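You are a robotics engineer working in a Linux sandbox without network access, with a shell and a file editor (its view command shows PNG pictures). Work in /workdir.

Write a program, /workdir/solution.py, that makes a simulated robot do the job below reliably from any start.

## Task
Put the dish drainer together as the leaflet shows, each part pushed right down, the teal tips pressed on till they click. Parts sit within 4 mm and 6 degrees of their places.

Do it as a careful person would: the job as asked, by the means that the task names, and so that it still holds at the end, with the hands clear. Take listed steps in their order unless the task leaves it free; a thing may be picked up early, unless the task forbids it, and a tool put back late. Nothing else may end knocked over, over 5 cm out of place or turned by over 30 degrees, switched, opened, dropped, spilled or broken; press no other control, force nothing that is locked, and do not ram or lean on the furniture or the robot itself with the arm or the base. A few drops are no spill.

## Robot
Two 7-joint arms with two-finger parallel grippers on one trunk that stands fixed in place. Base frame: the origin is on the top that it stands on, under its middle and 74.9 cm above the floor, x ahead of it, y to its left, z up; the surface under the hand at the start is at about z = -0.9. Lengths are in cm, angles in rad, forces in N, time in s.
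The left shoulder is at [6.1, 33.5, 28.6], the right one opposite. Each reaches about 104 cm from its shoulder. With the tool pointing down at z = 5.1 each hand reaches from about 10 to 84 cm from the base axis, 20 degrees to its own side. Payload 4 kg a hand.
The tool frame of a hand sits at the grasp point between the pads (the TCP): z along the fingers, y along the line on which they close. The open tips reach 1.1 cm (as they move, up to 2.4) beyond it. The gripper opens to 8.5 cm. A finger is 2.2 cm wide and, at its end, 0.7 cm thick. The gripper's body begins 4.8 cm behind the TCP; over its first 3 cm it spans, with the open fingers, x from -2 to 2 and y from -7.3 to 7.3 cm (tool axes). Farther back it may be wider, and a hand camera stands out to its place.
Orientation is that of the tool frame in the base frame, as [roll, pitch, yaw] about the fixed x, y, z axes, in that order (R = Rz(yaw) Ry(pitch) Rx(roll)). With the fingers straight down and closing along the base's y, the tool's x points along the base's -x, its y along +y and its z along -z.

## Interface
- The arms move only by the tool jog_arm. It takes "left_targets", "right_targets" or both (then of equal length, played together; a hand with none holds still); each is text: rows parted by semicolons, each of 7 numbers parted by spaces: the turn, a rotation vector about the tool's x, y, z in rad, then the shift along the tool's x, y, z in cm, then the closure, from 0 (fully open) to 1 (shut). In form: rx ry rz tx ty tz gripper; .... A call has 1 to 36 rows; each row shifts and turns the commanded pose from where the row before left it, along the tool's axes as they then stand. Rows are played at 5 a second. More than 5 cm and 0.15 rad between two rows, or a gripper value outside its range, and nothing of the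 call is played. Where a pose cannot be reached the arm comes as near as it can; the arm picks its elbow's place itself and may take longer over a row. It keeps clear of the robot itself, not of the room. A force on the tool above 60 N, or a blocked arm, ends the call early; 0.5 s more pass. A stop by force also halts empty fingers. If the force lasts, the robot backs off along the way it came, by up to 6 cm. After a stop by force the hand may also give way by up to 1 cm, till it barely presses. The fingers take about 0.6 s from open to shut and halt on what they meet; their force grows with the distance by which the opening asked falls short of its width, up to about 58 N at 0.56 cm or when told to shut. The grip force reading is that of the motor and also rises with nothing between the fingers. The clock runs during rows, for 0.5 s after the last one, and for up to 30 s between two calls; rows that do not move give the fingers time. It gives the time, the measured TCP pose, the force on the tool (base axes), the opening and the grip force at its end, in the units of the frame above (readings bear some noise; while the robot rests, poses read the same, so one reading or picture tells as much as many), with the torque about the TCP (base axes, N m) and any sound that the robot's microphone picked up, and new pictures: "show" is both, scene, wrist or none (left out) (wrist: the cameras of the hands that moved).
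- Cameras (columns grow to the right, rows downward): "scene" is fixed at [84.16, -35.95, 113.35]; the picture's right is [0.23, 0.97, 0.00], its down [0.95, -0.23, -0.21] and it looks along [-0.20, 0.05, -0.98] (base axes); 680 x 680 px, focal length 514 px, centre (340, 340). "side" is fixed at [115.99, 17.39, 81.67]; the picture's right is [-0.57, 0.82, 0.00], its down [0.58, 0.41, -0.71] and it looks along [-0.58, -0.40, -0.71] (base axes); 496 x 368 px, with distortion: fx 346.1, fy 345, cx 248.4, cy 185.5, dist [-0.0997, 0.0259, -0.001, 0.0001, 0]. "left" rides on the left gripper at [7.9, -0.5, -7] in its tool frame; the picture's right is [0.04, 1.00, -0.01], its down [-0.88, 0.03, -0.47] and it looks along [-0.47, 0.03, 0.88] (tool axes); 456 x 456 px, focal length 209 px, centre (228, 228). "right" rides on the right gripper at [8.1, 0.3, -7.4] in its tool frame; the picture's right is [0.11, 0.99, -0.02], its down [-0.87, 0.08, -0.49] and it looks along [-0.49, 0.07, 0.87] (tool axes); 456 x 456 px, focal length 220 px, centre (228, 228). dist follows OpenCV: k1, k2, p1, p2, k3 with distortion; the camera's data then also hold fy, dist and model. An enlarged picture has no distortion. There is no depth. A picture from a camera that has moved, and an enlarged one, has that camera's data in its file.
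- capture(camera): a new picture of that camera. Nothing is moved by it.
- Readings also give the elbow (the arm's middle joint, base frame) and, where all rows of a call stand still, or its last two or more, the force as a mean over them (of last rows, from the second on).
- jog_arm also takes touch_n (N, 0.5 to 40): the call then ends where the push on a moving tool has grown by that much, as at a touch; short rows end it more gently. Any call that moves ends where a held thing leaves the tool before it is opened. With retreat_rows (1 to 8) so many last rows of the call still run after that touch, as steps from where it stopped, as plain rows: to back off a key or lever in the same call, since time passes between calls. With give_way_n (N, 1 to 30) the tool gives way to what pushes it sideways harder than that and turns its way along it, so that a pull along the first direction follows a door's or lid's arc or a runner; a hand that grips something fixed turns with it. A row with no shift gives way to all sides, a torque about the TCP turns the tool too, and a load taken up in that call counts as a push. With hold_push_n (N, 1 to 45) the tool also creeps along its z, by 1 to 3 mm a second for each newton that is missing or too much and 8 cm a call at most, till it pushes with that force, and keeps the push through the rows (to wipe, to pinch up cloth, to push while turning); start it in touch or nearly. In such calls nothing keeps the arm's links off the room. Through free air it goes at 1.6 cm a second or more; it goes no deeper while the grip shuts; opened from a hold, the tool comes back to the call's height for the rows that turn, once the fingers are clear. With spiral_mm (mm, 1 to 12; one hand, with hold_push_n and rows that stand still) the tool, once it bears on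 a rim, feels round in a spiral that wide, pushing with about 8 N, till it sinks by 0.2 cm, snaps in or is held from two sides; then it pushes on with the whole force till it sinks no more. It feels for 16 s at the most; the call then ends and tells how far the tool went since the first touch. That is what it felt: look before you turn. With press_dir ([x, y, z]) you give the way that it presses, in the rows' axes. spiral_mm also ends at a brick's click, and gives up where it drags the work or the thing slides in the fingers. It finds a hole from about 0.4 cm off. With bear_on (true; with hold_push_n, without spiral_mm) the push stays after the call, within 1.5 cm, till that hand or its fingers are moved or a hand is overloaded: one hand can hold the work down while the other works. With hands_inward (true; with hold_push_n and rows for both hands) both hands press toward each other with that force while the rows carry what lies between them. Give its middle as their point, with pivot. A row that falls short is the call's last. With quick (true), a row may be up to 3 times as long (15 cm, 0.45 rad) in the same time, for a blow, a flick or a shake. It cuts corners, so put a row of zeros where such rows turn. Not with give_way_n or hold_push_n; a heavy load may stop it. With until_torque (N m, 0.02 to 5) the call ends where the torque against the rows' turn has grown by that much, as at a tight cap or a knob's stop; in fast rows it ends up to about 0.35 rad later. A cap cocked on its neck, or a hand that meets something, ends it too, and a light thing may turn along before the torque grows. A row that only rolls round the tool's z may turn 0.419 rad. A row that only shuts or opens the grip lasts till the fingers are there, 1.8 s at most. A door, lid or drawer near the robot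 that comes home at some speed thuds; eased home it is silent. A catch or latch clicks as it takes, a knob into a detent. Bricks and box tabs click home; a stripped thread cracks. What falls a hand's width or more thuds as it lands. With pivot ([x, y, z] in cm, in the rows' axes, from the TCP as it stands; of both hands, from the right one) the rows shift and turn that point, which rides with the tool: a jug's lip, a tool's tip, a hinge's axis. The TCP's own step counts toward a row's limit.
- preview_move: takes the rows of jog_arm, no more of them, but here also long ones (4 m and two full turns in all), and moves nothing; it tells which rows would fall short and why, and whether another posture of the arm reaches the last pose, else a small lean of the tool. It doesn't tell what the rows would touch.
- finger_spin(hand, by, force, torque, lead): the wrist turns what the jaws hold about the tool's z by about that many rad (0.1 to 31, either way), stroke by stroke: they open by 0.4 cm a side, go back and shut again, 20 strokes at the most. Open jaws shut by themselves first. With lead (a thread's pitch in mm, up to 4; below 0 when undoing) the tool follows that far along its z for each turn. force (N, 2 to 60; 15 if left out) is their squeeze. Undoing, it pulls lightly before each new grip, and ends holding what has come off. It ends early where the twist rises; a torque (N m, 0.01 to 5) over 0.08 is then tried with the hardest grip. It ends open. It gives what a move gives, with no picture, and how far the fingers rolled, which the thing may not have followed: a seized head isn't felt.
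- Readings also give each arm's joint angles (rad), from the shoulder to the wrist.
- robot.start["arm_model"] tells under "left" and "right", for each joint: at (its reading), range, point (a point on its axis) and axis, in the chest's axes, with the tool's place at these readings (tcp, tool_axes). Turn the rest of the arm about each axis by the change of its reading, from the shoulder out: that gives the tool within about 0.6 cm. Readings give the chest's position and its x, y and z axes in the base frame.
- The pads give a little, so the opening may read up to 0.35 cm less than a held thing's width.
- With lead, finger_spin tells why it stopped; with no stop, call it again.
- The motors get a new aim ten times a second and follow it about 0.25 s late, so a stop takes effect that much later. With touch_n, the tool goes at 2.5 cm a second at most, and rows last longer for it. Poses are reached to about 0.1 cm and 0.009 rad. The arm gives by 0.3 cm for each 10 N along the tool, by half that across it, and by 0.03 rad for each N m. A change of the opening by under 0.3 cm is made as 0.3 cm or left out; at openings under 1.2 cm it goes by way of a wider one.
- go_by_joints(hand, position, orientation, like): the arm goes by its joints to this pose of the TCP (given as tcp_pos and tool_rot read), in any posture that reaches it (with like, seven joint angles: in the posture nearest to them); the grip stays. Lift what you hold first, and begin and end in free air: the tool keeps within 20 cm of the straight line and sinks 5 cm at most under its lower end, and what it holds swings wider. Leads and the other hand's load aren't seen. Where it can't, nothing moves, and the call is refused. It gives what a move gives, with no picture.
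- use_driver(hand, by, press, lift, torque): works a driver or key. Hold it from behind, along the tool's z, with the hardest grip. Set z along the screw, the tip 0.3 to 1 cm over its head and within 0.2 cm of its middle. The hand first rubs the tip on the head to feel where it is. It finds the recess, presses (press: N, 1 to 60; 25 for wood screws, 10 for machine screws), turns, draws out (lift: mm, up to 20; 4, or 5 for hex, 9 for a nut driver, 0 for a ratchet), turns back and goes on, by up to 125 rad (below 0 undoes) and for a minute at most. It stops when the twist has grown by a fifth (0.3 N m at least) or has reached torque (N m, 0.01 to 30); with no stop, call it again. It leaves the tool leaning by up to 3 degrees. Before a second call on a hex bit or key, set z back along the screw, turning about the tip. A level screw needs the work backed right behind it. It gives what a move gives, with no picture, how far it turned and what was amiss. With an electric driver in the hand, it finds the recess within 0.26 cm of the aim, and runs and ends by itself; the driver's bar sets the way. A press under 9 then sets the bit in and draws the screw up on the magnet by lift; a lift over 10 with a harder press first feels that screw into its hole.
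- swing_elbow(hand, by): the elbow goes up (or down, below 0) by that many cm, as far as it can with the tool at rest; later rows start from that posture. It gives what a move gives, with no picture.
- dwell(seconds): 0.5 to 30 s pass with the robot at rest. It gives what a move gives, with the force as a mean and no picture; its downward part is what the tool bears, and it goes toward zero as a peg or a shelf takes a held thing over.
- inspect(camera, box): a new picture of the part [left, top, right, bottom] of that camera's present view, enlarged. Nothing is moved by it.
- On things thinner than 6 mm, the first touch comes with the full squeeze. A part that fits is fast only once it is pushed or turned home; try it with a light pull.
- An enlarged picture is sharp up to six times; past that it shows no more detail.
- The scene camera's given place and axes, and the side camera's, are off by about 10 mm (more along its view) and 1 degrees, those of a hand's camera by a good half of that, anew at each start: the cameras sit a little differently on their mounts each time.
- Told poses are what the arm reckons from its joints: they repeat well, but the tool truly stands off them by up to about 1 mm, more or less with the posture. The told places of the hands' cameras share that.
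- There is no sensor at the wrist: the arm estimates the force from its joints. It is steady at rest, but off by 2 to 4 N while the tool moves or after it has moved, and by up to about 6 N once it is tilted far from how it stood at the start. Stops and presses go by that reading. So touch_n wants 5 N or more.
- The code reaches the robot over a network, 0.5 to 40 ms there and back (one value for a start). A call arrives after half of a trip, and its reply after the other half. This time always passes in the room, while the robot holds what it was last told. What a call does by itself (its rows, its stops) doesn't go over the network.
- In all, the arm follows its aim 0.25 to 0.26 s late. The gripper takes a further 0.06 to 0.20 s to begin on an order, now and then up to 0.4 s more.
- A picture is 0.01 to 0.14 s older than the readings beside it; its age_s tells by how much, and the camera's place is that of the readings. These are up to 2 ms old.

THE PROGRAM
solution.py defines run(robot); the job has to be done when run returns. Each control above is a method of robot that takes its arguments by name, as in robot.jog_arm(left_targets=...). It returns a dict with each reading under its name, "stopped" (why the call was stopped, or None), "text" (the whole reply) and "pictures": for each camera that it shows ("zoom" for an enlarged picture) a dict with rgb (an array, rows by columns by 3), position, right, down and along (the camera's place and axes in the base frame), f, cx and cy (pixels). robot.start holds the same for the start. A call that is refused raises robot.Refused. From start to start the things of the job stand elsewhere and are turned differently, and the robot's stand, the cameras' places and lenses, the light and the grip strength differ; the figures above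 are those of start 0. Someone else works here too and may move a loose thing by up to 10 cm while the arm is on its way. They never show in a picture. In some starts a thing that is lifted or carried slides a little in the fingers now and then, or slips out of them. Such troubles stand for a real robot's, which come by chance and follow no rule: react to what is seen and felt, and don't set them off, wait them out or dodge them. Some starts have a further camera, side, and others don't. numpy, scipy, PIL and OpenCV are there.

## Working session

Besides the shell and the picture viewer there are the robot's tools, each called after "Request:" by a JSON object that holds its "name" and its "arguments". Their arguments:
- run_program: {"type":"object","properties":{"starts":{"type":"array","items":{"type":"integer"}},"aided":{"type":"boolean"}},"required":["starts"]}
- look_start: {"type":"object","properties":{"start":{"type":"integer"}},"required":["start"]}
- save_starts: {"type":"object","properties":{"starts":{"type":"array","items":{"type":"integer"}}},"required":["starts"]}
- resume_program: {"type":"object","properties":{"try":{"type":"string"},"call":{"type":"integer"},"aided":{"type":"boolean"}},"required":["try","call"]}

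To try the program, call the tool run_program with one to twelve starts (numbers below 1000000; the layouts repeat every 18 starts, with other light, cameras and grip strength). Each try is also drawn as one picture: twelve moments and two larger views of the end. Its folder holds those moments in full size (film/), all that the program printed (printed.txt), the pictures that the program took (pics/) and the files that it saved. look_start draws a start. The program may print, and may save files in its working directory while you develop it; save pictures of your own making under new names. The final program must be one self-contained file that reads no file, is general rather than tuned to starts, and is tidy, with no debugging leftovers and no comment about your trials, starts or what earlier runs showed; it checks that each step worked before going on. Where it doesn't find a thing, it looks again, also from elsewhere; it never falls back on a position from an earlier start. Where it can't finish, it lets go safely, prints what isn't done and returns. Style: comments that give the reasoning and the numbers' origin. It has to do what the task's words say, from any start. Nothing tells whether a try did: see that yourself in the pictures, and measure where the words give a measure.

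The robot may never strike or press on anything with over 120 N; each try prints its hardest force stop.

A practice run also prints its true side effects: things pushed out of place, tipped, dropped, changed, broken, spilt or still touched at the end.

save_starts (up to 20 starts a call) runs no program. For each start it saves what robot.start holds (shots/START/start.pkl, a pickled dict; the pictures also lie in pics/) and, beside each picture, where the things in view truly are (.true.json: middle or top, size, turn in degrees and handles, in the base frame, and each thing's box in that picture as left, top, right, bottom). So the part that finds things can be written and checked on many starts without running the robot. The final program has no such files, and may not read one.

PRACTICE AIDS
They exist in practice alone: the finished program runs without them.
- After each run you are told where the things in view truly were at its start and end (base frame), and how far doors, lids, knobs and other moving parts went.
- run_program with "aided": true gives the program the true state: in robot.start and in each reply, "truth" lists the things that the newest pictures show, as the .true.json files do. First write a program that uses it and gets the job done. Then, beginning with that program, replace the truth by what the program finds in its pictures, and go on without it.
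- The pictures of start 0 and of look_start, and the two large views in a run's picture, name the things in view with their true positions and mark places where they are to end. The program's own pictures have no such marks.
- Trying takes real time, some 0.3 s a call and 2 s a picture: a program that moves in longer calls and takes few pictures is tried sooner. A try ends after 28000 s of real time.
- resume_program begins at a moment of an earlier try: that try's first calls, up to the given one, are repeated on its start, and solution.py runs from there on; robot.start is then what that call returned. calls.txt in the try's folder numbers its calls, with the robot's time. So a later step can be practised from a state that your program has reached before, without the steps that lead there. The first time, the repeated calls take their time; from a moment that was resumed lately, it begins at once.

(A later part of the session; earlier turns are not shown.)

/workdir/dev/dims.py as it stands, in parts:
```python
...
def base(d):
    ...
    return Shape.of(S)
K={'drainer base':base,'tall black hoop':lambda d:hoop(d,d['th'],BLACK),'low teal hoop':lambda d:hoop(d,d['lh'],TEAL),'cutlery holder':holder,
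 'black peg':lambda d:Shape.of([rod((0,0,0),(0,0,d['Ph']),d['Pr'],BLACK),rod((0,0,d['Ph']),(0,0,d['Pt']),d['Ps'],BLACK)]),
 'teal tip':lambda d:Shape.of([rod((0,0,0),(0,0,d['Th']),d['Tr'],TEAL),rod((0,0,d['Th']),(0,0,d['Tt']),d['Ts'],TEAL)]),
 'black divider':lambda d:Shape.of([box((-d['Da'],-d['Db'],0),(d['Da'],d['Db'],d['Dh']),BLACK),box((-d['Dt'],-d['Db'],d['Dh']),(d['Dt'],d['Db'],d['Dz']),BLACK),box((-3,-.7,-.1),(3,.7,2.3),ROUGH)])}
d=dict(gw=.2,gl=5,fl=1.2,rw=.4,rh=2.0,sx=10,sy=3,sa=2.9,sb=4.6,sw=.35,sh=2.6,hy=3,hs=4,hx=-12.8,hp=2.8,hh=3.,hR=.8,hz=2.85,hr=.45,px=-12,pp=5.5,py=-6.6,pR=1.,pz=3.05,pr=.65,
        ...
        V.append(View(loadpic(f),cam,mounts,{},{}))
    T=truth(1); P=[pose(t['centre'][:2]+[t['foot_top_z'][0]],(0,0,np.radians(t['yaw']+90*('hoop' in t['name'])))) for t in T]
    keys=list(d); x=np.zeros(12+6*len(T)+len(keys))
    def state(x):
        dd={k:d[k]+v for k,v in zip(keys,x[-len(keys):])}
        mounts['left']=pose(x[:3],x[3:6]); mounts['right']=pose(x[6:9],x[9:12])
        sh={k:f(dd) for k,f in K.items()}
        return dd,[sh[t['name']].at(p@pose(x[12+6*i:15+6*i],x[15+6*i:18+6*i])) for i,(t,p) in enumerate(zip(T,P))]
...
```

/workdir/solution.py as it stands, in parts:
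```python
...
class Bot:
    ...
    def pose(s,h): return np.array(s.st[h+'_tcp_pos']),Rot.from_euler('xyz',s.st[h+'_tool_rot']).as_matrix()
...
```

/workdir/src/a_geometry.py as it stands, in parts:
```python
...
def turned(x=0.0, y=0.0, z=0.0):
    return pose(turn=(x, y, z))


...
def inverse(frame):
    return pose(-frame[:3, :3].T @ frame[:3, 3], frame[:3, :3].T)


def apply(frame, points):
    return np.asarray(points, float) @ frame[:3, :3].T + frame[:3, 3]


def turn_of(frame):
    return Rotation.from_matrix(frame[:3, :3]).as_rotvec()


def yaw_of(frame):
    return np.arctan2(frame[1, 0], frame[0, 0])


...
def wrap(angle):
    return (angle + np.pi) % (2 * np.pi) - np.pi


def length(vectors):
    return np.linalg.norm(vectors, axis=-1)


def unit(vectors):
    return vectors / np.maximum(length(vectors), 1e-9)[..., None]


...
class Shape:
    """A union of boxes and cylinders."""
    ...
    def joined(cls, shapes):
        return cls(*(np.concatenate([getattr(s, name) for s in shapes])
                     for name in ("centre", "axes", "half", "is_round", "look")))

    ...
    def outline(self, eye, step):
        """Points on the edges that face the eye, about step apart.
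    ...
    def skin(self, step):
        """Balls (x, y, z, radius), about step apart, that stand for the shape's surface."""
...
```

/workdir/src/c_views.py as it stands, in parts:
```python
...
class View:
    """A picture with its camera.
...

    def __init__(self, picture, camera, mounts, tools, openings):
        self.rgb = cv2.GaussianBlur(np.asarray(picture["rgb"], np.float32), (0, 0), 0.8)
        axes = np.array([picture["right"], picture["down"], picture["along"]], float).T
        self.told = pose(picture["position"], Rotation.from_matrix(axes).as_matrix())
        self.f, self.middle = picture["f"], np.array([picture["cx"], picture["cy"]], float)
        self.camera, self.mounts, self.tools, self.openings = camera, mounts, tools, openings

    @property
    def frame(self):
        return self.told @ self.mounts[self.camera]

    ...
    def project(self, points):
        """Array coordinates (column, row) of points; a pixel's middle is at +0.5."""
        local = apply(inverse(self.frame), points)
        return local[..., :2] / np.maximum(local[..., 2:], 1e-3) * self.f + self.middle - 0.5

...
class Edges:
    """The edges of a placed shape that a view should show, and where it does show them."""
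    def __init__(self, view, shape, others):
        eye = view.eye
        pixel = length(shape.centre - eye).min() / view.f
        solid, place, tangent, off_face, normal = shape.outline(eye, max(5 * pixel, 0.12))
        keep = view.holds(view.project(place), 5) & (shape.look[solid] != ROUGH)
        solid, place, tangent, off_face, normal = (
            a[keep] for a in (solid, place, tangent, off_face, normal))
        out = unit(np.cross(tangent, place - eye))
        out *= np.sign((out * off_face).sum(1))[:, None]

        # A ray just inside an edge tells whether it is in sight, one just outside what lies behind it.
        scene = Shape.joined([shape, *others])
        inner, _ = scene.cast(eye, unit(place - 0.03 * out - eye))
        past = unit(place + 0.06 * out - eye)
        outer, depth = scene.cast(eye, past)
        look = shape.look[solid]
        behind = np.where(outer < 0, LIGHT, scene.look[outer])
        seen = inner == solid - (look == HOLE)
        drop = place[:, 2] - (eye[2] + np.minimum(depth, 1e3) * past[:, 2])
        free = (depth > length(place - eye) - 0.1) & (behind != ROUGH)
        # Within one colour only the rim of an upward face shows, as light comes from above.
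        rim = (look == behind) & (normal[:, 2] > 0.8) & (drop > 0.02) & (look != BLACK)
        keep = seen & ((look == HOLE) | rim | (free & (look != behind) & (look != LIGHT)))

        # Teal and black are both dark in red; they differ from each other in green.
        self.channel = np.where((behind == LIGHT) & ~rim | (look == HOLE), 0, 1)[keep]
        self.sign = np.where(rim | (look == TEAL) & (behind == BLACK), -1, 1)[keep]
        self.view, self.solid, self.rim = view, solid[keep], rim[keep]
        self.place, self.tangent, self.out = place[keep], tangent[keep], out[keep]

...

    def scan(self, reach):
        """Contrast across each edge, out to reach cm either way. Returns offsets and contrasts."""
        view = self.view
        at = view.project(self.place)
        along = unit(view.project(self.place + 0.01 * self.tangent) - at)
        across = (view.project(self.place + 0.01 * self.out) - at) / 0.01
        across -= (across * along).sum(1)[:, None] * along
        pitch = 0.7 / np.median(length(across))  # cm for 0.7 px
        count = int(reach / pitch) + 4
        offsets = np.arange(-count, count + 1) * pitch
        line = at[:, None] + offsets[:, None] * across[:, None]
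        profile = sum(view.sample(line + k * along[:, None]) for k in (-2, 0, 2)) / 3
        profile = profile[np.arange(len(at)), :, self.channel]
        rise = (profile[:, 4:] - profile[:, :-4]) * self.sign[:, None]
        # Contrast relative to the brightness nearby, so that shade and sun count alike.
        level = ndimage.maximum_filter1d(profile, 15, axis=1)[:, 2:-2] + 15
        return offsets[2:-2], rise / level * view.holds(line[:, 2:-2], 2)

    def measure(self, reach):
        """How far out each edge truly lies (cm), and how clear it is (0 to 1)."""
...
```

```bash
cd /workdir; cat > src/b_models.py <<'E'


# --------------------------------------------------------------------------
# The kit and the hand. The measures were taken from enlarged pictures and are
# given for a base 30 cm long; the whole kit shares one scale, found at run time.
# Each thing's origin is in the middle of its foot, with z up.
# --------------------------------------------------------------------------

FLOOR = 1.4                                         # the base's inner floor, which all parts stand on
HOOP_XS = [-12.8 + 2.8 * i for i in range(6)]       # its six pairs of hoop sockets
HOOP_Y, HOOP_SPAN, WIRE = 3.0, 4.0, 0.4             # their middle line, half span and the wire's radius
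PEG_XS, PEG_Y = [-12.0 + 5.5 * i for i in range(4)], -6.6
SEAT_X, SEAT_Y = 10.0, 3.0                          # the frame that takes the holder
HOLDER_FLOOR, PEG_SHOULDER, TRAY_FLOOR = 0.3, 8.5, 0.45
HEIGHT = {"low hoop": 6.9, "tall hoop": 10.4, "holder": 8.5, "divider": 10.55, "peg": 9.35, "tip": 1.8}


def _socket(x, y, foot, top, bore, outer):
    """A sleeve; its dark bore begins under a chamfer 1.2 mm deep."""
    return [rod((x, y, foot), (x, y, top), outer, LIGHT), rod((x, y, foot), (x, y, top - 0.12), bore, HOLE)]


def _walls(x, y, half_x, half_y, thick, foot, top, look):
    return [wall for s in (-1, 1) for wall in (
        box((x - half_x, y + s * half_y, foot), (x + half_x, y + s * (half_y - thick), top), look),
        box((x + s * half_x, y - half_y + thick, foot), (x + s * (half_x - thick), y + half_y - thick, top), look))]


def _base():
    solids = [box((-15, -10, 0), (15, 10, FLOOR), LIGHT)]
    solids += _walls(0, 0, 14.97, 9.97, 0.4, FLOOR, 1.87, LIGHT)
    solids += _walls(SEAT_X, SEAT_Y, 3.15, 4.85, 0.28, FLOOR, 2.56, LIGHT)
    for x, side in itertools.product(HOOP_XS, (-1, 1)):
        solids += _socket(x, HOOP_Y + side * HOOP_SPAN, FLOOR, 3.0, 0.42, 0.8)
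    for x in PEG_XS:
        solids += _socket(x, PEG_Y, FLOOR, 3.2, 0.62, 1.0)
    return solids


def _tray(half_x, half_y):
    return [box((-half_x, -half_y, 0), (half_x, half_y, TRAY_FLOOR), LIGHT),
            *_walls(0, 0, half_x, half_y, 0.5, TRAY_FLOOR, 1.4, LIGHT)]


def _hoop_tray():
    return _tray(10.5, 11.15) + [solid for x in (-6.2, 0, 6.2) for y in (-9.3, -1.3, 1.3, 9.3)
                                 for solid in _socket(x, y, TRAY_FLOOR, 2.2, 0.45, 0.8)]


def _peg_tray():
    return (_tray(10.65, 11.25) + _walls(5.4, -7.0, 3.1, 0.6, 0.3, TRAY_FLOOR, 2.8, LIGHT)
            + [solid for y in (-7.5, -2.5, 2.5, 7.5) for solid in _socket(-7.1, y, TRAY_FLOOR, 2.4, 0.65, 1.0)])


def _hoop(height, look):
    bend, angle = 1.6, np.linspace(0, np.pi / 2, 5)
    corner = np.c_[HOOP_SPAN - bend + bend * np.cos(angle), 0 * angle, height - WIRE - bend + bend * np.sin(angle)]
    line = np.r_[[[HOOP_SPAN, 0, 0]], corner, corner[::-1] * [-1, 1, 1], [[-HOOP_SPAN, 0, 0]]]
    return [rod(start, end, WIRE, look) for start, end in zip(line, line[1:])]


def _holder():
    ribs = [box((s * 2.52, t * 0.26, HOLDER_FLOOR), (s * 2.12, t * 0.53, 7.83), TEAL)
            for s in (-1, 1) for t in (-1, 1)]
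    return (_walls(0, 0, 2.8, 4.5, 0.28, 0, HEIGHT["holder"], TEAL) + ribs
            + [box((-2.52, -4.22, 0), (2.52, 4.22, HOLDER_FLOOR), TEAL)])


SHAPES = {kind: Shape.of(solids) for kind, solids in {
    "base": _base(),
    "hoop tray": _hoop_tray(),
    "peg tray": _peg_tray(),
    "low hoop": _hoop(HEIGHT["low hoop"], TEAL),
    "tall hoop": _hoop(HEIGHT["tall hoop"], BLACK),
    "holder": _holder(),
    "divider": [box((-2.45, -0.2, 0), (2.45, 0.2, 8.2), BLACK),
                box((-1.37, -0.2, 8.2), (1.37, 0.2, HEIGHT["divider"]), BLACK)],
    "peg": [rod((0, 0, 0), (0, 0, PEG_SHOULDER), 0.6, BLACK),
            rod((0, 0, PEG_SHOULDER), (0, 0, HEIGHT["peg"]), 0.39, BLACK)],
    "tip": [rod((0, 0, 0), (0, 0, 1.4), 0.85, TEAL), rod((0, 0, 1.4), (0, 0, HEIGHT["tip"]), 0.5, TEAL)],
}.items()}


def finger_reach(opening):
    """How far the finger tips stand beyond the TCP: they swing on links 5.75 cm long."""
    return np.sqrt(5.75 ** 2 - (opening / 2 - 0.57) ** 2) - 3.3


def hand_shape(opening, camera):
    """Gripper, cameras and wrist in the tool frame; camera is the hand camera's pose in it."""
    pad, tip = opening / 2, finger_reach(opening)
    swing = np.arcsin(3.7 / 5.75) - np.arcsin((pad - 0.57) / 5.75)
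    knuckle = np.array([0, pad + 0.75, tip - 4.45])
    outer = knuckle + [0, 1.8, -0.65]
    crank = apply(pose((0, 3.06, -8.35), (swing, 0, 0)), [0, 3.15, -0.41])
    solids = []
    for s in (np.array([1, 1, 1]), np.array([1, -1, 1])):
        solids += [box(s * [-1.1, pad, tip - 3.75], s * [1.1, pad + 0.8, tip], ROUGH),
                   box(s * [-0.8, pad + 0.5, tip - 4.4], s * [0.8, pad + 1.45, tip - 0.6], ROUGH),
                   rod(s * [0, 1.32, -7.75], s * (knuckle + [0, 0, 0.5]), 0.65, ROUGH, 1.95),
                   rod(s * knuckle, s * (outer + [0, 0.5, -0.2]), 0.65, ROUGH, 1.5),
                   rod(s * outer, s * (crank + 0.12 * (crank - outer)), 0.65, ROUGH, 1.6)]
    housing = apply(camera, [[0, 0, -0.2], [0, 0, -3.2]])
    return Shape.of(solids + [
        box((-1.6, -2.8, -8.5), (1.6, 2.8, -4.8), ROUGH),           # palm
        rod((0, 0, -8.3), (0, 0, -31), 3.9, ROUGH),                 # body and wrist
        rod(*housing, 1.6, ROUGH, 1.6),
        rod(housing[1], (3, 0, -11), 0.8, ROUGH),                   # the camera's bracket
        box((3, -4.8, -15.8), (8.2, 4.8, -12), ROUGH),              # sensor head above it
        box((-5.7, -2.5, -10.5), (-3, 2.5, -6.4), ROUGH)])          # box on the far side


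class Thing:
    """A part of the kit, the base or a tray, where it is believed to be."""

    def __init__(self, kind, frame):
        self.kind, self.frame = kind, frame
        self.hand = None    # while a hand holds it, frame is relative to that hand's tool
        self.place = None   # the Place it sits in, once it is fitted
E
cat > src/d_scene.py <<'E'


# --------------------------------------------------------------------------
# What is believed about the table, and how pictures correct it.
# --------------------------------------------------------------------------

def leeway(across, up, tilt, yaw, about=None):
    """How far a pose may be off: six deviations, in a frame given relative to the thing."""
    return np.array([across, across, up, tilt, tilt, yaw]), np.eye(4) if about is None else about


class Scene:
    def __init__(self):
        self.things = []
        self.scale = 1.0
        self.mounts = {camera: np.eye(4) for camera in ("left", "right", "scene", "side")}
        self.brackets = {}  # each hand camera's told pose in its tool frame

    def all(self, *kinds):
        return [thing for thing in self.things if thing.kind in kinds]

    def hand(self, side, opening):
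        return hand_shape(opening, self.brackets[side] @ self.mounts[side])

    @staticmethod
    def frame_in(thing, view):
        return view.tools[thing.hand] @ thing.frame if thing.hand else thing.frame

    def shape(self, thing):
        return SHAPES[thing.kind].at(thing.frame, self.scale)

    def edges(self, thing, view):
        shapes = [SHAPES[t.kind].at(self.frame_in(t, view), self.scale)
                  for t in [thing] + [t for t in self.things if t is not thing]]
        return Edges(view, shapes[0], shapes[1:] + [view.robot])

    def fit(self, free, views, reaches, sway=0.0, mount=None, scale=False):
        """Move things until their edges lie on those in the views (robust least squares).

        free maps each thing to its leeway, or to None if it only serves as a reference.
        reaches are the distances, round by round, out to which edges are sought.
        sway lets each camera station but the first shift by about that much: the arms'
        own reckoning is off by a millimetre. mount is (camera, deviations), to calibrate it.
        Returns for each thing the share of its edges that were found, and their number.
        """
        deviations = {thing: spec[0] for thing, spec in free.items() if spec}
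        if sway:
            deviations.update({view.station: np.repeat([sway, sway / 100], 3) for view in views
                               if mount or view.station != views[0].station})
        if mount:
            deviations["mount"] = mount[1]
        if scale:
            deviations["scale"] = np.full(6, 0.03)
        column = {key: slice(6 * i, 6 * i + 6) for i, key in enumerate(deviations)}
        prior = np.concatenate([[], *deviations.values()]) ** -2.0
        total = np.zeros(len(prior))
        for reach in reaches:
            matrix, vector = np.diag(prior), -prior * total
            for view, (thing, spec) in itertools.product(views, free.items()):
                edges = self.edges(thing, view)
                if len(edges) < 6:
                    continue
                miss, clear = edges.measure(reach)
                # Neighbouring points err alike, so a picture counts as 40 points at most.
                weight = (clear / (1 + (miss / (0.3 * reach + edges.pixel)) ** 2) / (0.02 + 0.2 * reach) ** 2
                          / max(1, len(edges) / 40))
                slope = np.zeros((len(edges), len(prior)))
                frame = self.frame_in(thing, view)
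                if spec:
                    slope[:, column[thing]] = edges.slope(frame @ spec[1])
                if view.station in column:
                    slope[:, column[view.station]] = -edges.slope(view.frame)
                if mount and view.camera == mount[0]:
                    slope[:, column["mount"]] = -edges.slope(view.frame)
                if scale:
                    slope[:, column["scale"].start] = ((edges.place - frame[:3, 3]) * edges.out).sum(1)
                matrix += slope.T @ (slope * weight[:, None])
                vector += slope.T @ (miss * weight)
            step = np.linalg.solve(matrix, vector)
            total += step
            moves = {key: pose(*step[part].reshape(2, 3)) for key, part in column.items()}
            for thing, spec in free.items():
                if spec:
                    thing.frame = thing.frame @ spec[1] @ moves[thing] @ inverse(spec[1])
            for view in views:
                view.shift = view.shift @ moves.get(view.station, np.eye(4))
            if mount:
                self.mounts[mount[0]] = self.mounts[mount[0]] @ moves["mount"]
            if scale:
                self.scale *= 1 + step[column["scale"].start]
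        return {thing: self.match(thing, views) for thing in free}

    def match(self, thing, views):
        """The share of a thing's edges that the views show within 0.6 mm, and their number."""
        found = [np.zeros(0)]
        for view in views:
            edges = self.edges(thing, view)
            if len(edges):
                miss, clear = edges.measure(0.15)
                found.append((clear > 0.4) & (abs(miss) < max(0.06, 0.8 * edges.pixel)))
        found = np.concatenate(found)
        return found.sum() / max(len(found), 1), len(found)
E
python3 - <<'E'
s=open('/workdir/src/c_views.py').read()
s=s.replace('''    def __init__(self, picture, camera, mounts, tools, openings):''','''    def __init__(self, picture, camera, mounts, tools, robot):''')
s=s.replace('''        self.camera, self.mounts, self.tools, self.openings = camera, mounts, tools, openings
''','''        self.camera, self.mounts = camera, mounts
        self.tools, self.robot = tools, robot   # the tools' poses and the robot's shape at that time
        self.station = (camera, *np.round(picture["position"]))
        self.shift = np.eye(4)
''').replace("return self.told @ self.mounts[self.camera]","return self.told @ self.mounts[self.camera] @ self.shift")
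s=s.replace('''        pixel = length(shape.centre - eye).min() / view.f
        solid, place, tangent, off_face, normal = shape.outline(eye, max(5 * pixel, 0.12))''','''        self.pixel = np.median(length(shape.centre - eye)) / view.f
        solid, place, tangent, off_face, normal = shape.outline(eye, max(5 * self.pixel, 0.15))''')
s=s.replace("(normal[:, 2] > 0.8) & (drop > 0.02)","(normal[:, 2] > 0.9) & (drop > 0.2)")
s=s.replace('''    def scan(self, reach):''','''    def slope(self, frame):
        """How far each edge moves outward per unit shift along, and turn about, a frame's axes."""
        return np.c_[self.out @ frame[:3, :3], np.cross(self.place - frame[:3, 3], self.out) @ frame[:3, :3]]

    def scan(self, reach):''')
open('/workdir/src/c_views.py','w').write(s)
E
cat > src/f_robot.py <<'E'


# --------------------------------------------------------------------------
# The robot: arms, paths and cameras.
# --------------------------------------------------------------------------

WIDE = 8.5              # the gripper's full opening
WRIST_TO_TCP = 30.95    # from the arm model
ARM_REACH = 71.0        # shoulder to wrist; upper arm and forearm add up to 73.5
ROW_SHIFT, ROW_TURN, ROWS_A_CALL = 4.5, 0.14, 36    # a little under jog_arm's limits


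class Trouble(Exception):
    """A step did not go as planned."""


def pointing_down(place, yaw, lean=0.0, roll=0.0):
    """A tool pose with the camera toward yaw; lean swings the finger tips to the camera's side."""
    return pose(place, (0, 0, yaw)) @ turned(x=np.pi) @ turned(y=lean) @ turned(x=roll)


class Arm:
    def __init__(self, rig, side, model, chest):
        self.rig, self.side = rig, side
        self.zero, self.limits = np.array(model["at"]), np.array(model["range"])
        self.points = apply(chest, model["point"])
        self.axes = unit(np.array(model["axis"]) @ chest[:3, :3].T)
        self.zero_tool = chest @ pose(model["tcp"], Rotation.from_matrix(np.array(model["tool_axes"]).T).as_matrix())
        self.shoulder = np.append(self.points[0, :2], self.points[1, 2])
        self.asked_opening = min(self.opening, WIDE)
        # Rows add to the commanded pose, which is not told. It is kept here as the running
        # mean of the readings, each of which scatters round it by some 0.4 mm.
        self.aim, self.readings_in_aim = self.tool, 1

    def reading(self, name):
        return self.rig.state[f"{self.side}_{name}"]

    @property
    def tool(self):
        return pose(self.reading("tcp_pos"), Rotation.from_euler("xyz", self.reading("tool_rot")).as_matrix())

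    @property
    def joints(self):
        return np.array(self.reading("joint angles"))

    @property
    def opening(self):
        return self.reading("gripper_width")

    # ---- Kinematics

    def chain(self, joints):
        """The tool's pose and each joint's point and axis at these angles."""
        frame, points, axes = np.eye(4), [], []
        for point, axis, change in zip(self.points, self.axes, joints - self.zero):
            points.append(apply(frame, point))
            axes.append(frame[:3, :3] @ axis)
            turn = cv2.Rodrigues(axis * change)[0]
            frame = frame @ pose(point - turn @ point, turn)
        return frame @ self.zero_tool, np.array(points), np.array(axes)

    def bearing(self, place):
        return np.arctan2(*(np.asarray(place)[1::-1] - self.shoulder[1::-1]))

    def twist(self, tool):
        """The camera's yaw off straight outward; the last joint is about mid-range at 0."""
        return wrap(yaw_of(tool) - self.bearing(tool[:3, 3]))

    def stretch(self, tool):
        return length(apply(tool, [0, 0, -WRIST_TO_TCP]) - self.shoulder)

    def reaches(self, tool):
        return 28 < self.stretch(tool) < ARM_REACH and abs(self.twist(tool)) < 2.6

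    def upright_posture(self, tool):
        """Rough joint angles for a pose, with the elbow straight up."""
        sense = np.sign(self.axes[0, 2])
        return np.array([sense * self.bearing(tool[:3, 3]), 0.5, 0, 1.4, 0, 1.2, sense * self.twist(tool)])

    def postures(self, path, joints=None):
        """The joint angles along a path; like the controller, by the least joint motion."""
        joints, out = self.joints if joints is None else joints, []
        for goal in path:
            for _ in range(3):
                tool, points, axes = self.chain(joints)
                slope = np.r_[np.cross(axes, tool[:3, 3] - points).T / 100, axes.T]
                miss = np.r_[(goal[:3, 3] - tool[:3, 3]) / 100, turn_of(goal @ inverse(tool))]
                joints = joints + slope.T @ np.linalg.solve(slope @ slope.T + 1e-5 * np.eye(6), miss)
            out.append(joints)
        return np.array(out)

    def skeleton(self, joints):
        """Points along the arm, from the shoulder to the finger tips and out to the camera."""
        tool, points, _ = self.chain(joints)
        corners = [points[1], points[3], points[5], tool[:3, 3], apply(tool, [7, 0, -10])]
        return np.concatenate([np.linspace(a, b, 7) for a, b in zip(corners, corners[1:])])

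    def path(self, goals, start=None, pace=ROW_SHIFT):
        """Poses one row apart through the goals. Yaw turns the way round that the last joint allows."""
        poses, here = [], self.aim if start is None else start
        for goal in goals:
            spin = (self.twist(goal) + self.bearing(goal[:3, 3])) - (self.twist(here) + self.bearing(here[:3, 3]))
            if abs(wrap(spin)) < 0.2:
                spin = wrap(spin)
            rest = turn_of(inverse(here) @ turned(z=-spin) @ goal)
            shift = goal[:3, 3] - here[:3, 3]
            count = int(np.ceil(max(length(shift) / pace, (abs(spin) + length(rest)) / ROW_TURN, 1e-6)))
            poses += [pose(here[:3, 3] + share * shift, (turned(z=share * spin) @ here @ turned(*share * rest))[:3, :3])
                      for share in np.arange(1, count + 1) / count]
            here = goal
        return poses

    # ---- Motion

    def move(self, *goals, opening=None, pace=ROW_SHIFT, rest=0, **options):
        """Go through the goals, then rest for some rows. Returns the last reply.

        Without options (touch_n and the like) the way is meant to be free, and a stop is Trouble.
        """
        if opening is not None:
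            self.asked_opening = float(np.clip(opening, 0, WIDE))
        poses = [self.aim] + self.path(goals or [self.aim], pace=pace)
        poses += poses[-1:] * rest
        steps = [inverse(a) @ b for a, b in zip(poses, poses[1:])]
        rows = [" ".join(f"{v:.5f}" for v in (*turn_of(step), *step[:3, 3], 1 - self.asked_opening / WIDE))
                for step in steps]
        for first in range(0, len(rows), ROWS_A_CALL):
            targets = {f"{self.side}_targets": "; ".join(rows[first:first + ROWS_A_CALL])}
            reply = self.rig.call("jog_arm", **targets, **options)
            if reply["stopped"]:
                break
        miss = inverse(poses[-1]) @ self.tool
        strayed = reply["stopped"] or options.keys() - {"touch_n"} or length(miss[:3, 3]) > 0.25
        self.readings_in_aim = 0 if strayed else min(self.readings_in_aim + 1, 6)
        share = 1 / max(self.readings_in_aim, 1)
        self.aim = poses[-1] @ pose(miss[:3, 3] * share, turn_of(miss) * share)
        if reply["stopped"] and not options:
            raise Trouble(f"the {self.side} arm stopped: {reply['stopped']}")
        return reply

    def grip(self, opening):
        return self.move(opening=opening, rest=1)

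    def unwind(self, tool):
        """Go to a pose by the joints, ending with the elbow up and the wrist untwisted."""
        reply = self.rig.call("go_by_joints", hand=self.side, position=tool[:3, 3].tolist(),
                              orientation=Rotation.from_matrix(tool[:3, :3]).as_euler("xyz").tolist(),
                              like=self.upright_posture(tool).tolist())
        self.aim, self.readings_in_aim = self.tool, 1
        if reply["stopped"]:
            raise Trouble(f"the {self.side} arm stopped: {reply['stopped']}")

    # ---- Looking

    def looking_at(self, target, eye, yaw):
        """The tool pose that puts the camera at eye and has the target clear of the fingers."""
        bracket = self.rig.scene.brackets[self.side]
        way = apply(turned(z=-yaw), unit(np.asarray(target) - eye))
        # The camera itself looks 0.5 rad toward the fingers; the free part of its picture is
        # centred 0.2 rad short of that. Sideways its wide angle covers half of the slant.
        lean = np.clip(np.arctan2(way[0], -way[2]) + 0.3, -0.55, 0.75)
        tool = pointing_down((0, 0, 0), yaw, lean, 0.5 * np.arcsin(way[1]))
        return pose(eye - apply(tool, bracket[:3, 3])) @ tool


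class Rig:
    """The robot with its latest readings."""

    def __init__(self, robot, scene):
        self.robot, self.scene, self.state = robot, scene, dict(robot.start)
        chest = pose(self.state["chest position"])
        self.arms = {side: Arm(self, side, robot.start["arm_model"][side], chest) for side in ("left", "right")}
        self.lenses = {camera: View(picture, camera, scene.mounts, None, None)
                       for camera, picture in robot.start["pictures"].items()}
        self.fixed_cameras = [camera for camera in self.lenses if camera not in self.arms]
        for side, arm in self.arms.items():
            scene.brackets[side] = inverse(arm.tool) @ self.lenses[side].told

    def other(self, arm):
        return self.arms["left" if arm.side == "right" else "right"]

    def call(self, name, **arguments):
        try:
            reply = getattr(self.robot, name)(**arguments)
        except self.robot.Refused as refusal:
            raise Trouble(f"{name} was refused: {refusal}") from refusal
        self.state.update(reply)
        return reply

    def shape(self):
        """Both arms as they stand, a millimetre stouter, to tell what they hide."""
        shapes = []
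        for side, arm in self.arms.items():
            _, points, _ = arm.chain(arm.joints)
            shapes += [self.scene.hand(side, arm.opening).at(arm.tool),
                       Shape.of([rod(points[a], points[b], 6, ROUGH) for a, b in ((1, 3), (3, 5))])]
        whole = Shape.joined(shapes)
        whole.half = whole.half + 0.1
        return whole

    def lens(self, camera):
        """The camera's whole field as it now stands."""
        if camera in self.arms:
            self.lenses[camera].told = self.arms[camera].tool @ self.scene.brackets[camera]
        return self.lenses[camera]

    def look(self, camera, points=None, margin=1.0, finest=None):
        """Enlarged views that hold the points (or the whole field).

        With finest, the part is split into tiles till a pixel spans no more than that many cm.
        """
        lens = self.lens(camera)
        size = np.array(lens.rgb.shape[1::-1], float)
        low, high, depth = np.zeros(2), size, 50.0
        if points is not None:
            depths = apply(inverse(lens.frame), points)[:, 2]
            if depths.min() < 1:
                return []
            pixels, depth = lens.project(points), np.median(depths)
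            low = np.maximum(pixels.min(0) - margin * lens.f / depth, 0)
            high = np.minimum(pixels.max(0) + margin * lens.f / depth, size)
            if (high - low).min() < 4:
                return []
        side = min((high - low).max(), size.min())
        if finest:
            side /= np.ceil(side * depth / lens.f / size.min() / finest)
        counts = np.ceil((high - low) / side - 0.01).astype(int)
        side = np.clip(side * 1.04, size.max() / 6, size.min())     # sharp up to six times
        views, tools, robot = [], {name: arm.tool for name, arm in self.arms.items()}, self.shape()
        for tile in np.ndindex(*counts):
            corner = np.clip(low + (high - low) * (np.array(tile) + 0.5) / counts - side / 2, 0, size - side)
            reply = self.call("inspect", camera=camera, box=[int(v) for v in (*corner, *corner + side)])
            views.append(View(reply["pictures"]["zoom"], camera, self.scene.mounts, tools, robot))
            views[-1].station = views[0].station
        return views
E
cat > dev/hooks.py <<'E'


# ---- DEV HOOKS
import pickle, time, os
np.set_printoptions(precision=3,suppress=True,linewidth=200)
_views=[]; _calls=[]; _t0=time.time(); _rig=[]
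_out=open('dev.txt','w')
def D(*a):
    print('%6.1f'%(_rig[0].state['t'] if _rig else 0),'#%d'%len(_calls),*a,file=_out,flush=True)
_look=Rig.look
def _look2(self,camera,*a,**k):
    vs=_look(self,camera,*a,**k)
    for i,v in enumerate(vs):
        v.n=len(_views)
        _views.append(dict(camera=camera,tools=v.tools,robot=vars(v.robot),station=v.station,t=self.state['t'],call=len(_calls)-len(vs)+i+1,mounts=dict(self.scene.mounts),scale=self.scene.scale,
            things=[(t.kind,t.frame.copy(),t.hand,t.place is not None) for t in self.scene.things],truth=self.state.get('truth')))
    return vs
Rig.look=_look2
_call=Rig.call
def _call2(self,name,**k):
    if not _rig: _rig.append(self)
    t=time.time(); r=_call(self,name,**k)
    _calls.append((name,k,{a:b for a,b in r.items() if a not in('pictures','text')},time.time()-t))
    ex={a:b for a,b in r.items() if a not in self.robot.start and a not in('taken','truth') and 'mean force' not in a}
    if name!='inspect' and (r['stopped'] or ex): D('   >',name,{a:b for a,b in k.items() if 'targets' not in a},r['stopped'],ex)
    return r
Rig.call=_call2
_run=run
def run(robot):
    try: _run(robot)
    finally:
        pickle.dump((_views,_calls),open('log.pkl','wb'))
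        D('real %.0f s; calls %.0f s of which pictures %.0f s (%d)'%(time.time()-_t0,sum(c[3] for c in _calls),sum(c[3] for c in _calls if c[0]=='inspect'),len(_views)))
E
cat > dev/x4.py <<'E'

NAMES={'drainer base':'base','tall black hoop':'tall hoop','low teal hoop':'low hoop','cutlery holder':'holder','black peg':'peg','teal tip':'tip','black divider':'divider'}
def true_things(T):
    return [Thing(NAMES[t['name']],pose(t['centre'][:2]+[t['foot_top_z'][0]],(0,0,np.radians(t['yaw']+90*('hoop' in t['name']))))) for t in T if t['name'] in NAMES]
def station(arm,target,offset,twist,height=40):
    b=arm.bearing(target)
    eye=np.append(target[:2],height)+apply(turned(z=b),[*offset,0])
    for _ in range(30):
        tool=arm.looking_at(target,eye,arm.bearing(eye)+twist)
        s=arm.stretch(tool)
        if 30<s<ARM_REACH-2: return tool
        eye=eye+apply(turned(z=arm.bearing(eye)),[2 if s<=30 else -2,0,0])
def run(robot):
    sc=Scene(); rig=Rig(robot,sc); T=true_things(robot.start['truth']); sc.things=T
    sc.scale=robot.start['truth'][0]['size'][0]/30; base=T[0]; B0=base.frame.copy()
    park={}
    for side,arm in rig.arms.items():
        t=arm.tool; t[2,3]=42; arm.move(t)
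    for side,arm in rig.arms.items():
        y=arm.shoulder[1]
        park[side]=pointing_down((32,y*1.7,40),np.sign(y)*.7)
        arm.unwind(pointing_down((45,y*.7-5,44),0,.3)); D(side,arm.joints)
        rig.look(side,finest=.13)
    for side,arm in rig.arms.items(): arm.move(park[side])
    for c in rig.fixed_cameras: rig.look(c,sc.shape(base).skin(5)[:,:3],4); rig.look(c,finest=.1)
    for side,arm in rig.arms.items():
        V=[]
        for off,tw in [((0,0),-1.5),((16,0),0),((-12,0),0),((0,0),1.5)]:
            arm.move(station(arm,B0[:3,3],off,tw),rest=1); D(arm.joints,arm.tool[:3,3])
            V+=rig.look(side,sc.shape(base).skin(5)[:,:3],1.5,finest=.06)
        r=sc.fit({base:leeway(1,1,.001,.03)},V,[.8,.6,.4,.3,.2,.1,.1,.08],sway=.03,mount=(side,np.repeat([.5,.01],3)),scale=True)
        D('CAL',side,r[base],sc.scale*30,base.frame[:3,3]-B0[:3,3],turn_of(base.frame@inverse(B0)),sc.mounts[side][:3,3],turn_of(sc.mounts[side]),np.array([length(v.shift[:3,3]) for v in V]).max())
        rig.look(side,apply(arm.tool,[[1.1,4.25,1.1],[-1.1,4.25,1.1],[0,5,-2]]));rig.look(side,apply(arm.tool,[[1.1,-4.25,1.1],[-1.1,-4.25,1.1],[0,-5,-2]]))
        C=np.mean([t.frame[:3,3] for t in T[1:] if ('hoop' in t.kind)==(side=='right')],0)
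        P=C+np.array(list(itertools.product((-14,14),(-14,14),(0,10))))
        for off,tw in [((0,24),.8),((20,0),0),((0,-24),-.8),((-16,0),0),((0,0),0)]:
            arm.move(station(arm,C+[0,0,4],off,tw),rest=1); D(arm.joints,arm.tool[:3,3])
            rig.look(side,P,0,finest=.1)
        arm.move(park[side])
E
cat > dev/build.sh <<'E'
#!/bin/bash
# build.sh [extra main]  -> solution.py with dev hooks ; build.sh final -> clean
cd /workdir
if [ "$1" = final ]; then cat src/[0a-z]_*.py | grep -v '^\s*D(' > solution.py
else cat src/[0a-z]_*.py $1 dev/hooks.py > solution.py; fi
python3 -c "import ast;ast.parse(open('solution.py').read())"
E
chmod +x dev/build.sh; dev/build.sh dev/x4.py; df -h . | tail -1
```

```text
/dev/vda        252G  1.6G   80G   2% /
```

Request:
{"name": "run_program", "arguments": {"starts": [26,0], "aided": true}}

```text
start 26: the program ran to its end; ended at 89 s after 89 calls; force stops 0; side effects: none; picture: runs/007_start26/film.png
truly, at the start (base frame, cm): drainer base middle [54.8, -15.5, 1.4], turned 101.0 degrees; tall black hoop middle [54.1, -53.5, 5.2], turned -120.0 degrees; tall black hoop middle [66.9, -47.3, 5.2], turned -164.0 degrees; tall black hoop middle [67.9, -42.8, 5.2], turned -143.0 degrees; low teal hoop middle [63.8, -56.3, 3.6], turned -125.0 degrees; low teal hoop middle [59.0, -44.4, 3.6], turned 79.0 degrees; low teal hoop middle [58.6, -40.1, 3.6], turned -81.0 degrees; black peg middle [74.8, 6.9, 4.7], turned -4.0 degrees; black peg middle [68.3, 6.9, 4.7], turned 91.0 degrees; black peg middle [65.4, 9.3, 4.7], turned -99.0 degrees; black peg middle [60.0, 7.3, 4.7], turned -133.0 degrees; cutlery holder middle [60.8, 19.8, 4.3], turned -96.0 degrees; black divider middle [72.3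, 19.9, 5.3], turned 94.0 degrees; teal tip middle [74.3, 10.4, 1.2], turned 84.0 degrees; teal tip middle [68.6, 14.6, 1.2], turned -81.0 degrees; teal tip middle [65.3, 13.6, 1.2], turned 123.0 degrees
truly, at the end (base frame, cm): drainer base middle [54.8, -15.5, 1.4], turned 101.0 degrees; tall black hoop middle [54.1, -53.5, 5.2], turned -120.0 degrees; tall black hoop middle [66.9, -47.3, 5.2], turned -164.0 degrees; tall black hoop middle [67.9, -42.8, 5.2], turned -143.0 degrees; low teal hoop middle [63.8, -56.3, 3.6], turned -125.0 degrees; low teal hoop middle [59.0, -44.4, 3.6], turned 79.0 degrees; low teal hoop middle [58.6, -40.1, 3.6], turned -81.0 degrees; black peg middle [74.8, 6.9, 4.7], turned -4.0 degrees; black peg middle [68.3, 6.9, 4.7], turned 91.0 degrees; black peg middle [65.4, 9.3, 4.7], turned -99.0 degrees; black peg middle [60.0, 7.3, 4.7], turned -133.0 degrees; cutlery holder middle [60.8, 19.8, 4.3], turned -96.0 degrees; black divider middle [72.3, 19.9, 5.3], turned 94.0 degrees; teal tip middle [74.3, 10.4, 1.2], turned 84.0 degrees; teal tip middle [68.6, 14.6, 1.2], turned -81.0 degrees; teal tip middle [65.3, 13.6, 1.2], turned 123.0 degrees

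start 0: the program ran to its end; ended at 89 s after 89 calls; force stops 0; side effects: none; picture: runs/007_start0/film.png
truly, at the start (base frame, cm): drainer base middle [53.0, -26.4, 0.7], turned 82.0 degrees; tall black hoop middle [43.4, -63.4, 5.0], turned -64.0 degrees; tall black hoop middle [56.0, -59.5, 5.0], turned 16.0 degrees; tall black hoop middle [46.3, -51.5, 5.0], turned -157.0 degrees; low teal hoop middle [50.5, -66.2, 3.2], turned -94.0 degrees; low teal hoop middle [44.0, -56.4, 3.2], turned -106.0 degrees; low teal hoop middle [55.7, -52.1, 3.2], turned -103.0 degrees; black peg middle [72.2, -4.5, 4.5], turned 10.0 degrees; black peg middle [67.6, -1.9, 4.5], turned 67.0 degrees; black peg middle [62.6, -1.7, 4.5], turned -170.0 degrees; black peg middle [54.8, -4.5, 4.5], turned 169.0 degrees; cutlery holder middle [62.6, 7.9, 4.0], turned -83.0 degrees; black divider middle [73.5, 8.4, 5.1], turned 83.0 degrees; teal tip middle [71.3, -0.9, 0.5], turned 178.0 degrees; teal tip middle [66.7, 1.7, 0.5], turned 162.0 degrees; teal tip middle [63.0, 2.8, 0.5], turned 111.0 degrees
truly, at the end (base frame, cm): drainer base middle [53.0, -26.4, 0.7], turned 82.0 degrees; tall black hoop middle [43.4, -63.4, 5.0], turned -64.0 degrees; tall black hoop middle [56.0, -59.5, 5.0], turned 16.0 degrees; tall black hoop middle [46.3, -51.5, 5.0], turned -157.0 degrees; low teal hoop middle [50.5, -66.2, 3.2], turned -94.0 degrees; low teal hoop middle [44.0, -56.4, 3.2], turned -106.0 degrees; low teal hoop middle [55.7, -52.1, 3.2], turned -103.0 degrees; black peg middle [72.2, -4.5, 4.5], turned 10.0 degrees; black peg middle [67.6, -1.9, 4.5], turned 67.0 degrees; black peg middle [62.6, -1.7, 4.5], turned -170.0 degrees; black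 peg middle [54.8, -4.5, 4.5], turned 169.0 degrees; cutlery holder middle [62.6, 7.9, 4.0], turned -83.0 degrees; black divider middle [73.5, 8.4, 5.1], turned 83.0 degrees; teal tip middle [71.3, -0.9, 0.5], turned 178.0 degrees; teal tip middle [66.7, 1.7, 0.5], turned 162.0 degrees; teal tip middle [63.0, 2.8, 0.5], turned 111.0 degrees
```

```bash
cd /workdir; for D in $(ls -d runs/* | tail -2); do grep -E 'CAL|real|>' $D/dev.txt; done; du -sh $D
```

```text
   1.0 #1    > jog_arm {} None {"left joints allow a turn about the tool's z of": [0.524, -5.934]}
   2.3 #2    > jog_arm {} None {"right joints allow a turn about the tool's z of": [1.222, -5.411]}
  20.6 #13    > jog_arm {} None {"left joints allow a turn about the tool's z of": [2.967, -3.142]}
  23.4 #14    > jog_arm {} None {"right joints allow a turn about the tool's z of": [3.142, -2.967]}
  30.0 #24    > jog_arm {} None {"left joints allow a turn about the tool's z of": [1.745, -4.887]}
  33.1 #29    > jog_arm {} None {"left joints allow a turn about the tool's z of": [3.491, -3.316]}
  34.7 #34    > jog_arm {} None {"left joints allow a turn about the tool's z of": [3.84, -3.84]}
  38.1 #39    > jog_arm {} None {"left joints allow a turn about the tool's z of": [5.061, -1.571]}
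  38.1 #43 CAL left (np.float64(0.9890662964248524), 5762) 31.135958014865306 [ 0.209 -0.036  0.083] [-0.001 -0.001  0.003] [-0.364 -0.52  -1.79 ] [-0.016  0.005 -0.001] 0.027396069264996527
  42.9 #46    > jog_arm {} None {"left joints allow a turn about the tool's z of": [4.189, -2.443]}
  45.8 #48    > jog_arm {} None {"left joints allow a turn about the tool's z of": [3.316, -3.316]}
  48.7 #50    > jog_arm {} None {"left joints allow a turn about the tool's z of": [2.443, -4.189]}
  52.4 #52    > jog_arm {} None {"left joints allow a turn about the tool's z of": [4.189, -4.189]}
  54.1 #54    > jog_arm {} None {"left joints allow a turn about the tool's z of": [3.316, -3.491]}
  57.4 #56    > jog_arm {} None {"left joints allow a turn about the tool's z of": [2.967, -4.014]}
  61.0 #57    > jog_arm {} None {"right joints allow a turn about the tool's z of": [1.396, -5.411]}
  64.5 #62    > jog_arm {} None {"right joints allow a turn about the tool's z of": [3.142, -3.491]}
  66.7 #67    > jog_arm {} None {"right joints allow a turn about the tool's z of": [4.712, -4.712]}
  70.1 #72    > jog_arm {} None {"right joints allow a turn about the tool's z of": [5.585, -1.222]}
  70.1 #76 CAL right (np.float64(0.4656646035956381), 6786) 30.698869223458665 [ 0.154 -0.046 -0.447] [ 0.    -0.     0.035] [-1.416  0.701  0.672] [ 0.018  0.025 -0.013] 0.07309560093552847
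  75.0 #79    > jog_arm {} None {"right joints allow a turn about the tool's z of": [4.712, -2.269]}
  78.1 #81    > jog_arm {} None {"right joints allow a turn about the tool's z of": [3.491, -2.967]}
  81.8 #83    > jog_arm {} None {"right joints allow a turn about the tool's z of": [2.618, -3.84]}
  85.7 #85    > jog_arm {} None {"right joints allow a turn about the tool's z of": [4.363, -4.538]}
  88.0 #87    > jog_arm {} None {"right joints allow a turn about the tool's z of": [2.967, -4.189]}
  89.5 #89    > jog_arm {} None {"right joints allow a turn about the tool's z of": [2.967, -4.014]}
  89.5 #89 real 84 s; calls 79 s of which pictures 25 s (63)
   1.4 #1    > jog_arm {} None {"left joints allow a turn about the tool's z of": [5.934, -0.698]}
   2.3 #2    > jog_arm {} None {"right joints allow a turn about the tool's z of": [5.934, -1.047]}
  19.5 #13    > jog_arm {} None {"left joints allow a turn about the tool's z of": [2.967, -3.142]}
  21.6 #14    > jog_arm {} None {"right joints allow a turn about the tool's z of": [3.142, -2.967]}
  28.1 #24    > jog_arm {} None {"left joints allow a turn about the tool's z of": [1.745, -5.061]}
  31.3 #29    > jog_arm {} None {"left joints allow a turn about the tool's z of": [3.316, -3.316]}
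  33.9 #34    > jog_arm {} None {"left joints allow a turn about the tool's z of": [4.014, -4.014]}
  37.3 #39    > jog_arm {} None {"left joints allow a turn about the tool's z of": [5.061, -1.745]}
  37.3 #43 CAL left (np.float64(0.967080652401616), 6683) 28.112967428777566 [ 0.059 -0.041  0.084] [-0.    -0.001 -0.002] [-0.097 -0.031  0.564] [-0.    -0.001  0.003] 0.02918453826857926
  42.3 #46    > jog_arm {} None {"left joints allow a turn about the tool's z of": [4.014, -2.443]}
  45.4 #48    > jog_arm {} None {"left joints allow a turn about the tool's z of": [3.142, -3.316]}
  48.3 #50    > jog_arm {} None {"left joints allow a turn about the tool's z of": [2.269, -4.363]}
  52.0 #52    > jog_arm {} None {"left joints allow a turn about the tool's z of": [4.189, -4.189]}
  54.4 #54    > jog_arm {} None {"left joints allow a turn about the tool's z of": [3.665, -3.665]}
  58.1 #56    > jog_arm {} None {"left joints allow a turn about the tool's z of": [2.967, -3.142]}
  61.4 #57    > jog_arm {} None {"right joints allow a turn about the tool's z of": [1.396, -5.411]}
  65.1 #62    > jog_arm {} None {"right joints allow a turn about the tool's z of": [3.142, -3.491]}
  67.4 #67    > jog_arm {} None {"right joints allow a turn about the tool's z of": [4.363, -4.363]}
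  70.8 #72    > jog_arm {} None {"right joints allow a turn about the tool's z of": [5.236, -1.396]}
  70.8 #76 CAL right (np.float64(0.9319494088534507), 7274) 27.70448742652255 [-0.064 -0.075 -0.065] [ 0.    -0.     0.005] [ 0.112 -0.193 -0.455] [ 0.001 -0.004 -0.002] 0.038173055895922674
  75.9 #79    > jog_arm {} None {"right joints allow a turn about the tool's z of": [4.363, -2.269]}
  78.8 #81    > jog_arm {} None {"right joints allow a turn about the tool's z of": [3.316, -3.142]}
  81.8 #83    > jog_arm {} None {"right joints allow a turn about the tool's z of": [2.618, -4.014]}
  85.7 #85    > jog_arm {} None {"right joints allow a turn about the tool's z of": [4.363, -4.363]}
  87.5 #87    > jog_arm {} None {"right joints allow a turn about the tool's z of": [3.84, -3.142]}
  89.4 #89    > jog_arm {} None {"right joints allow a turn about the tool's z of": [4.014, -2.967]}
  89.4 #89 real 86 s; calls 81 s of which pictures 26 s (63)
25M	runs/007_start26
```

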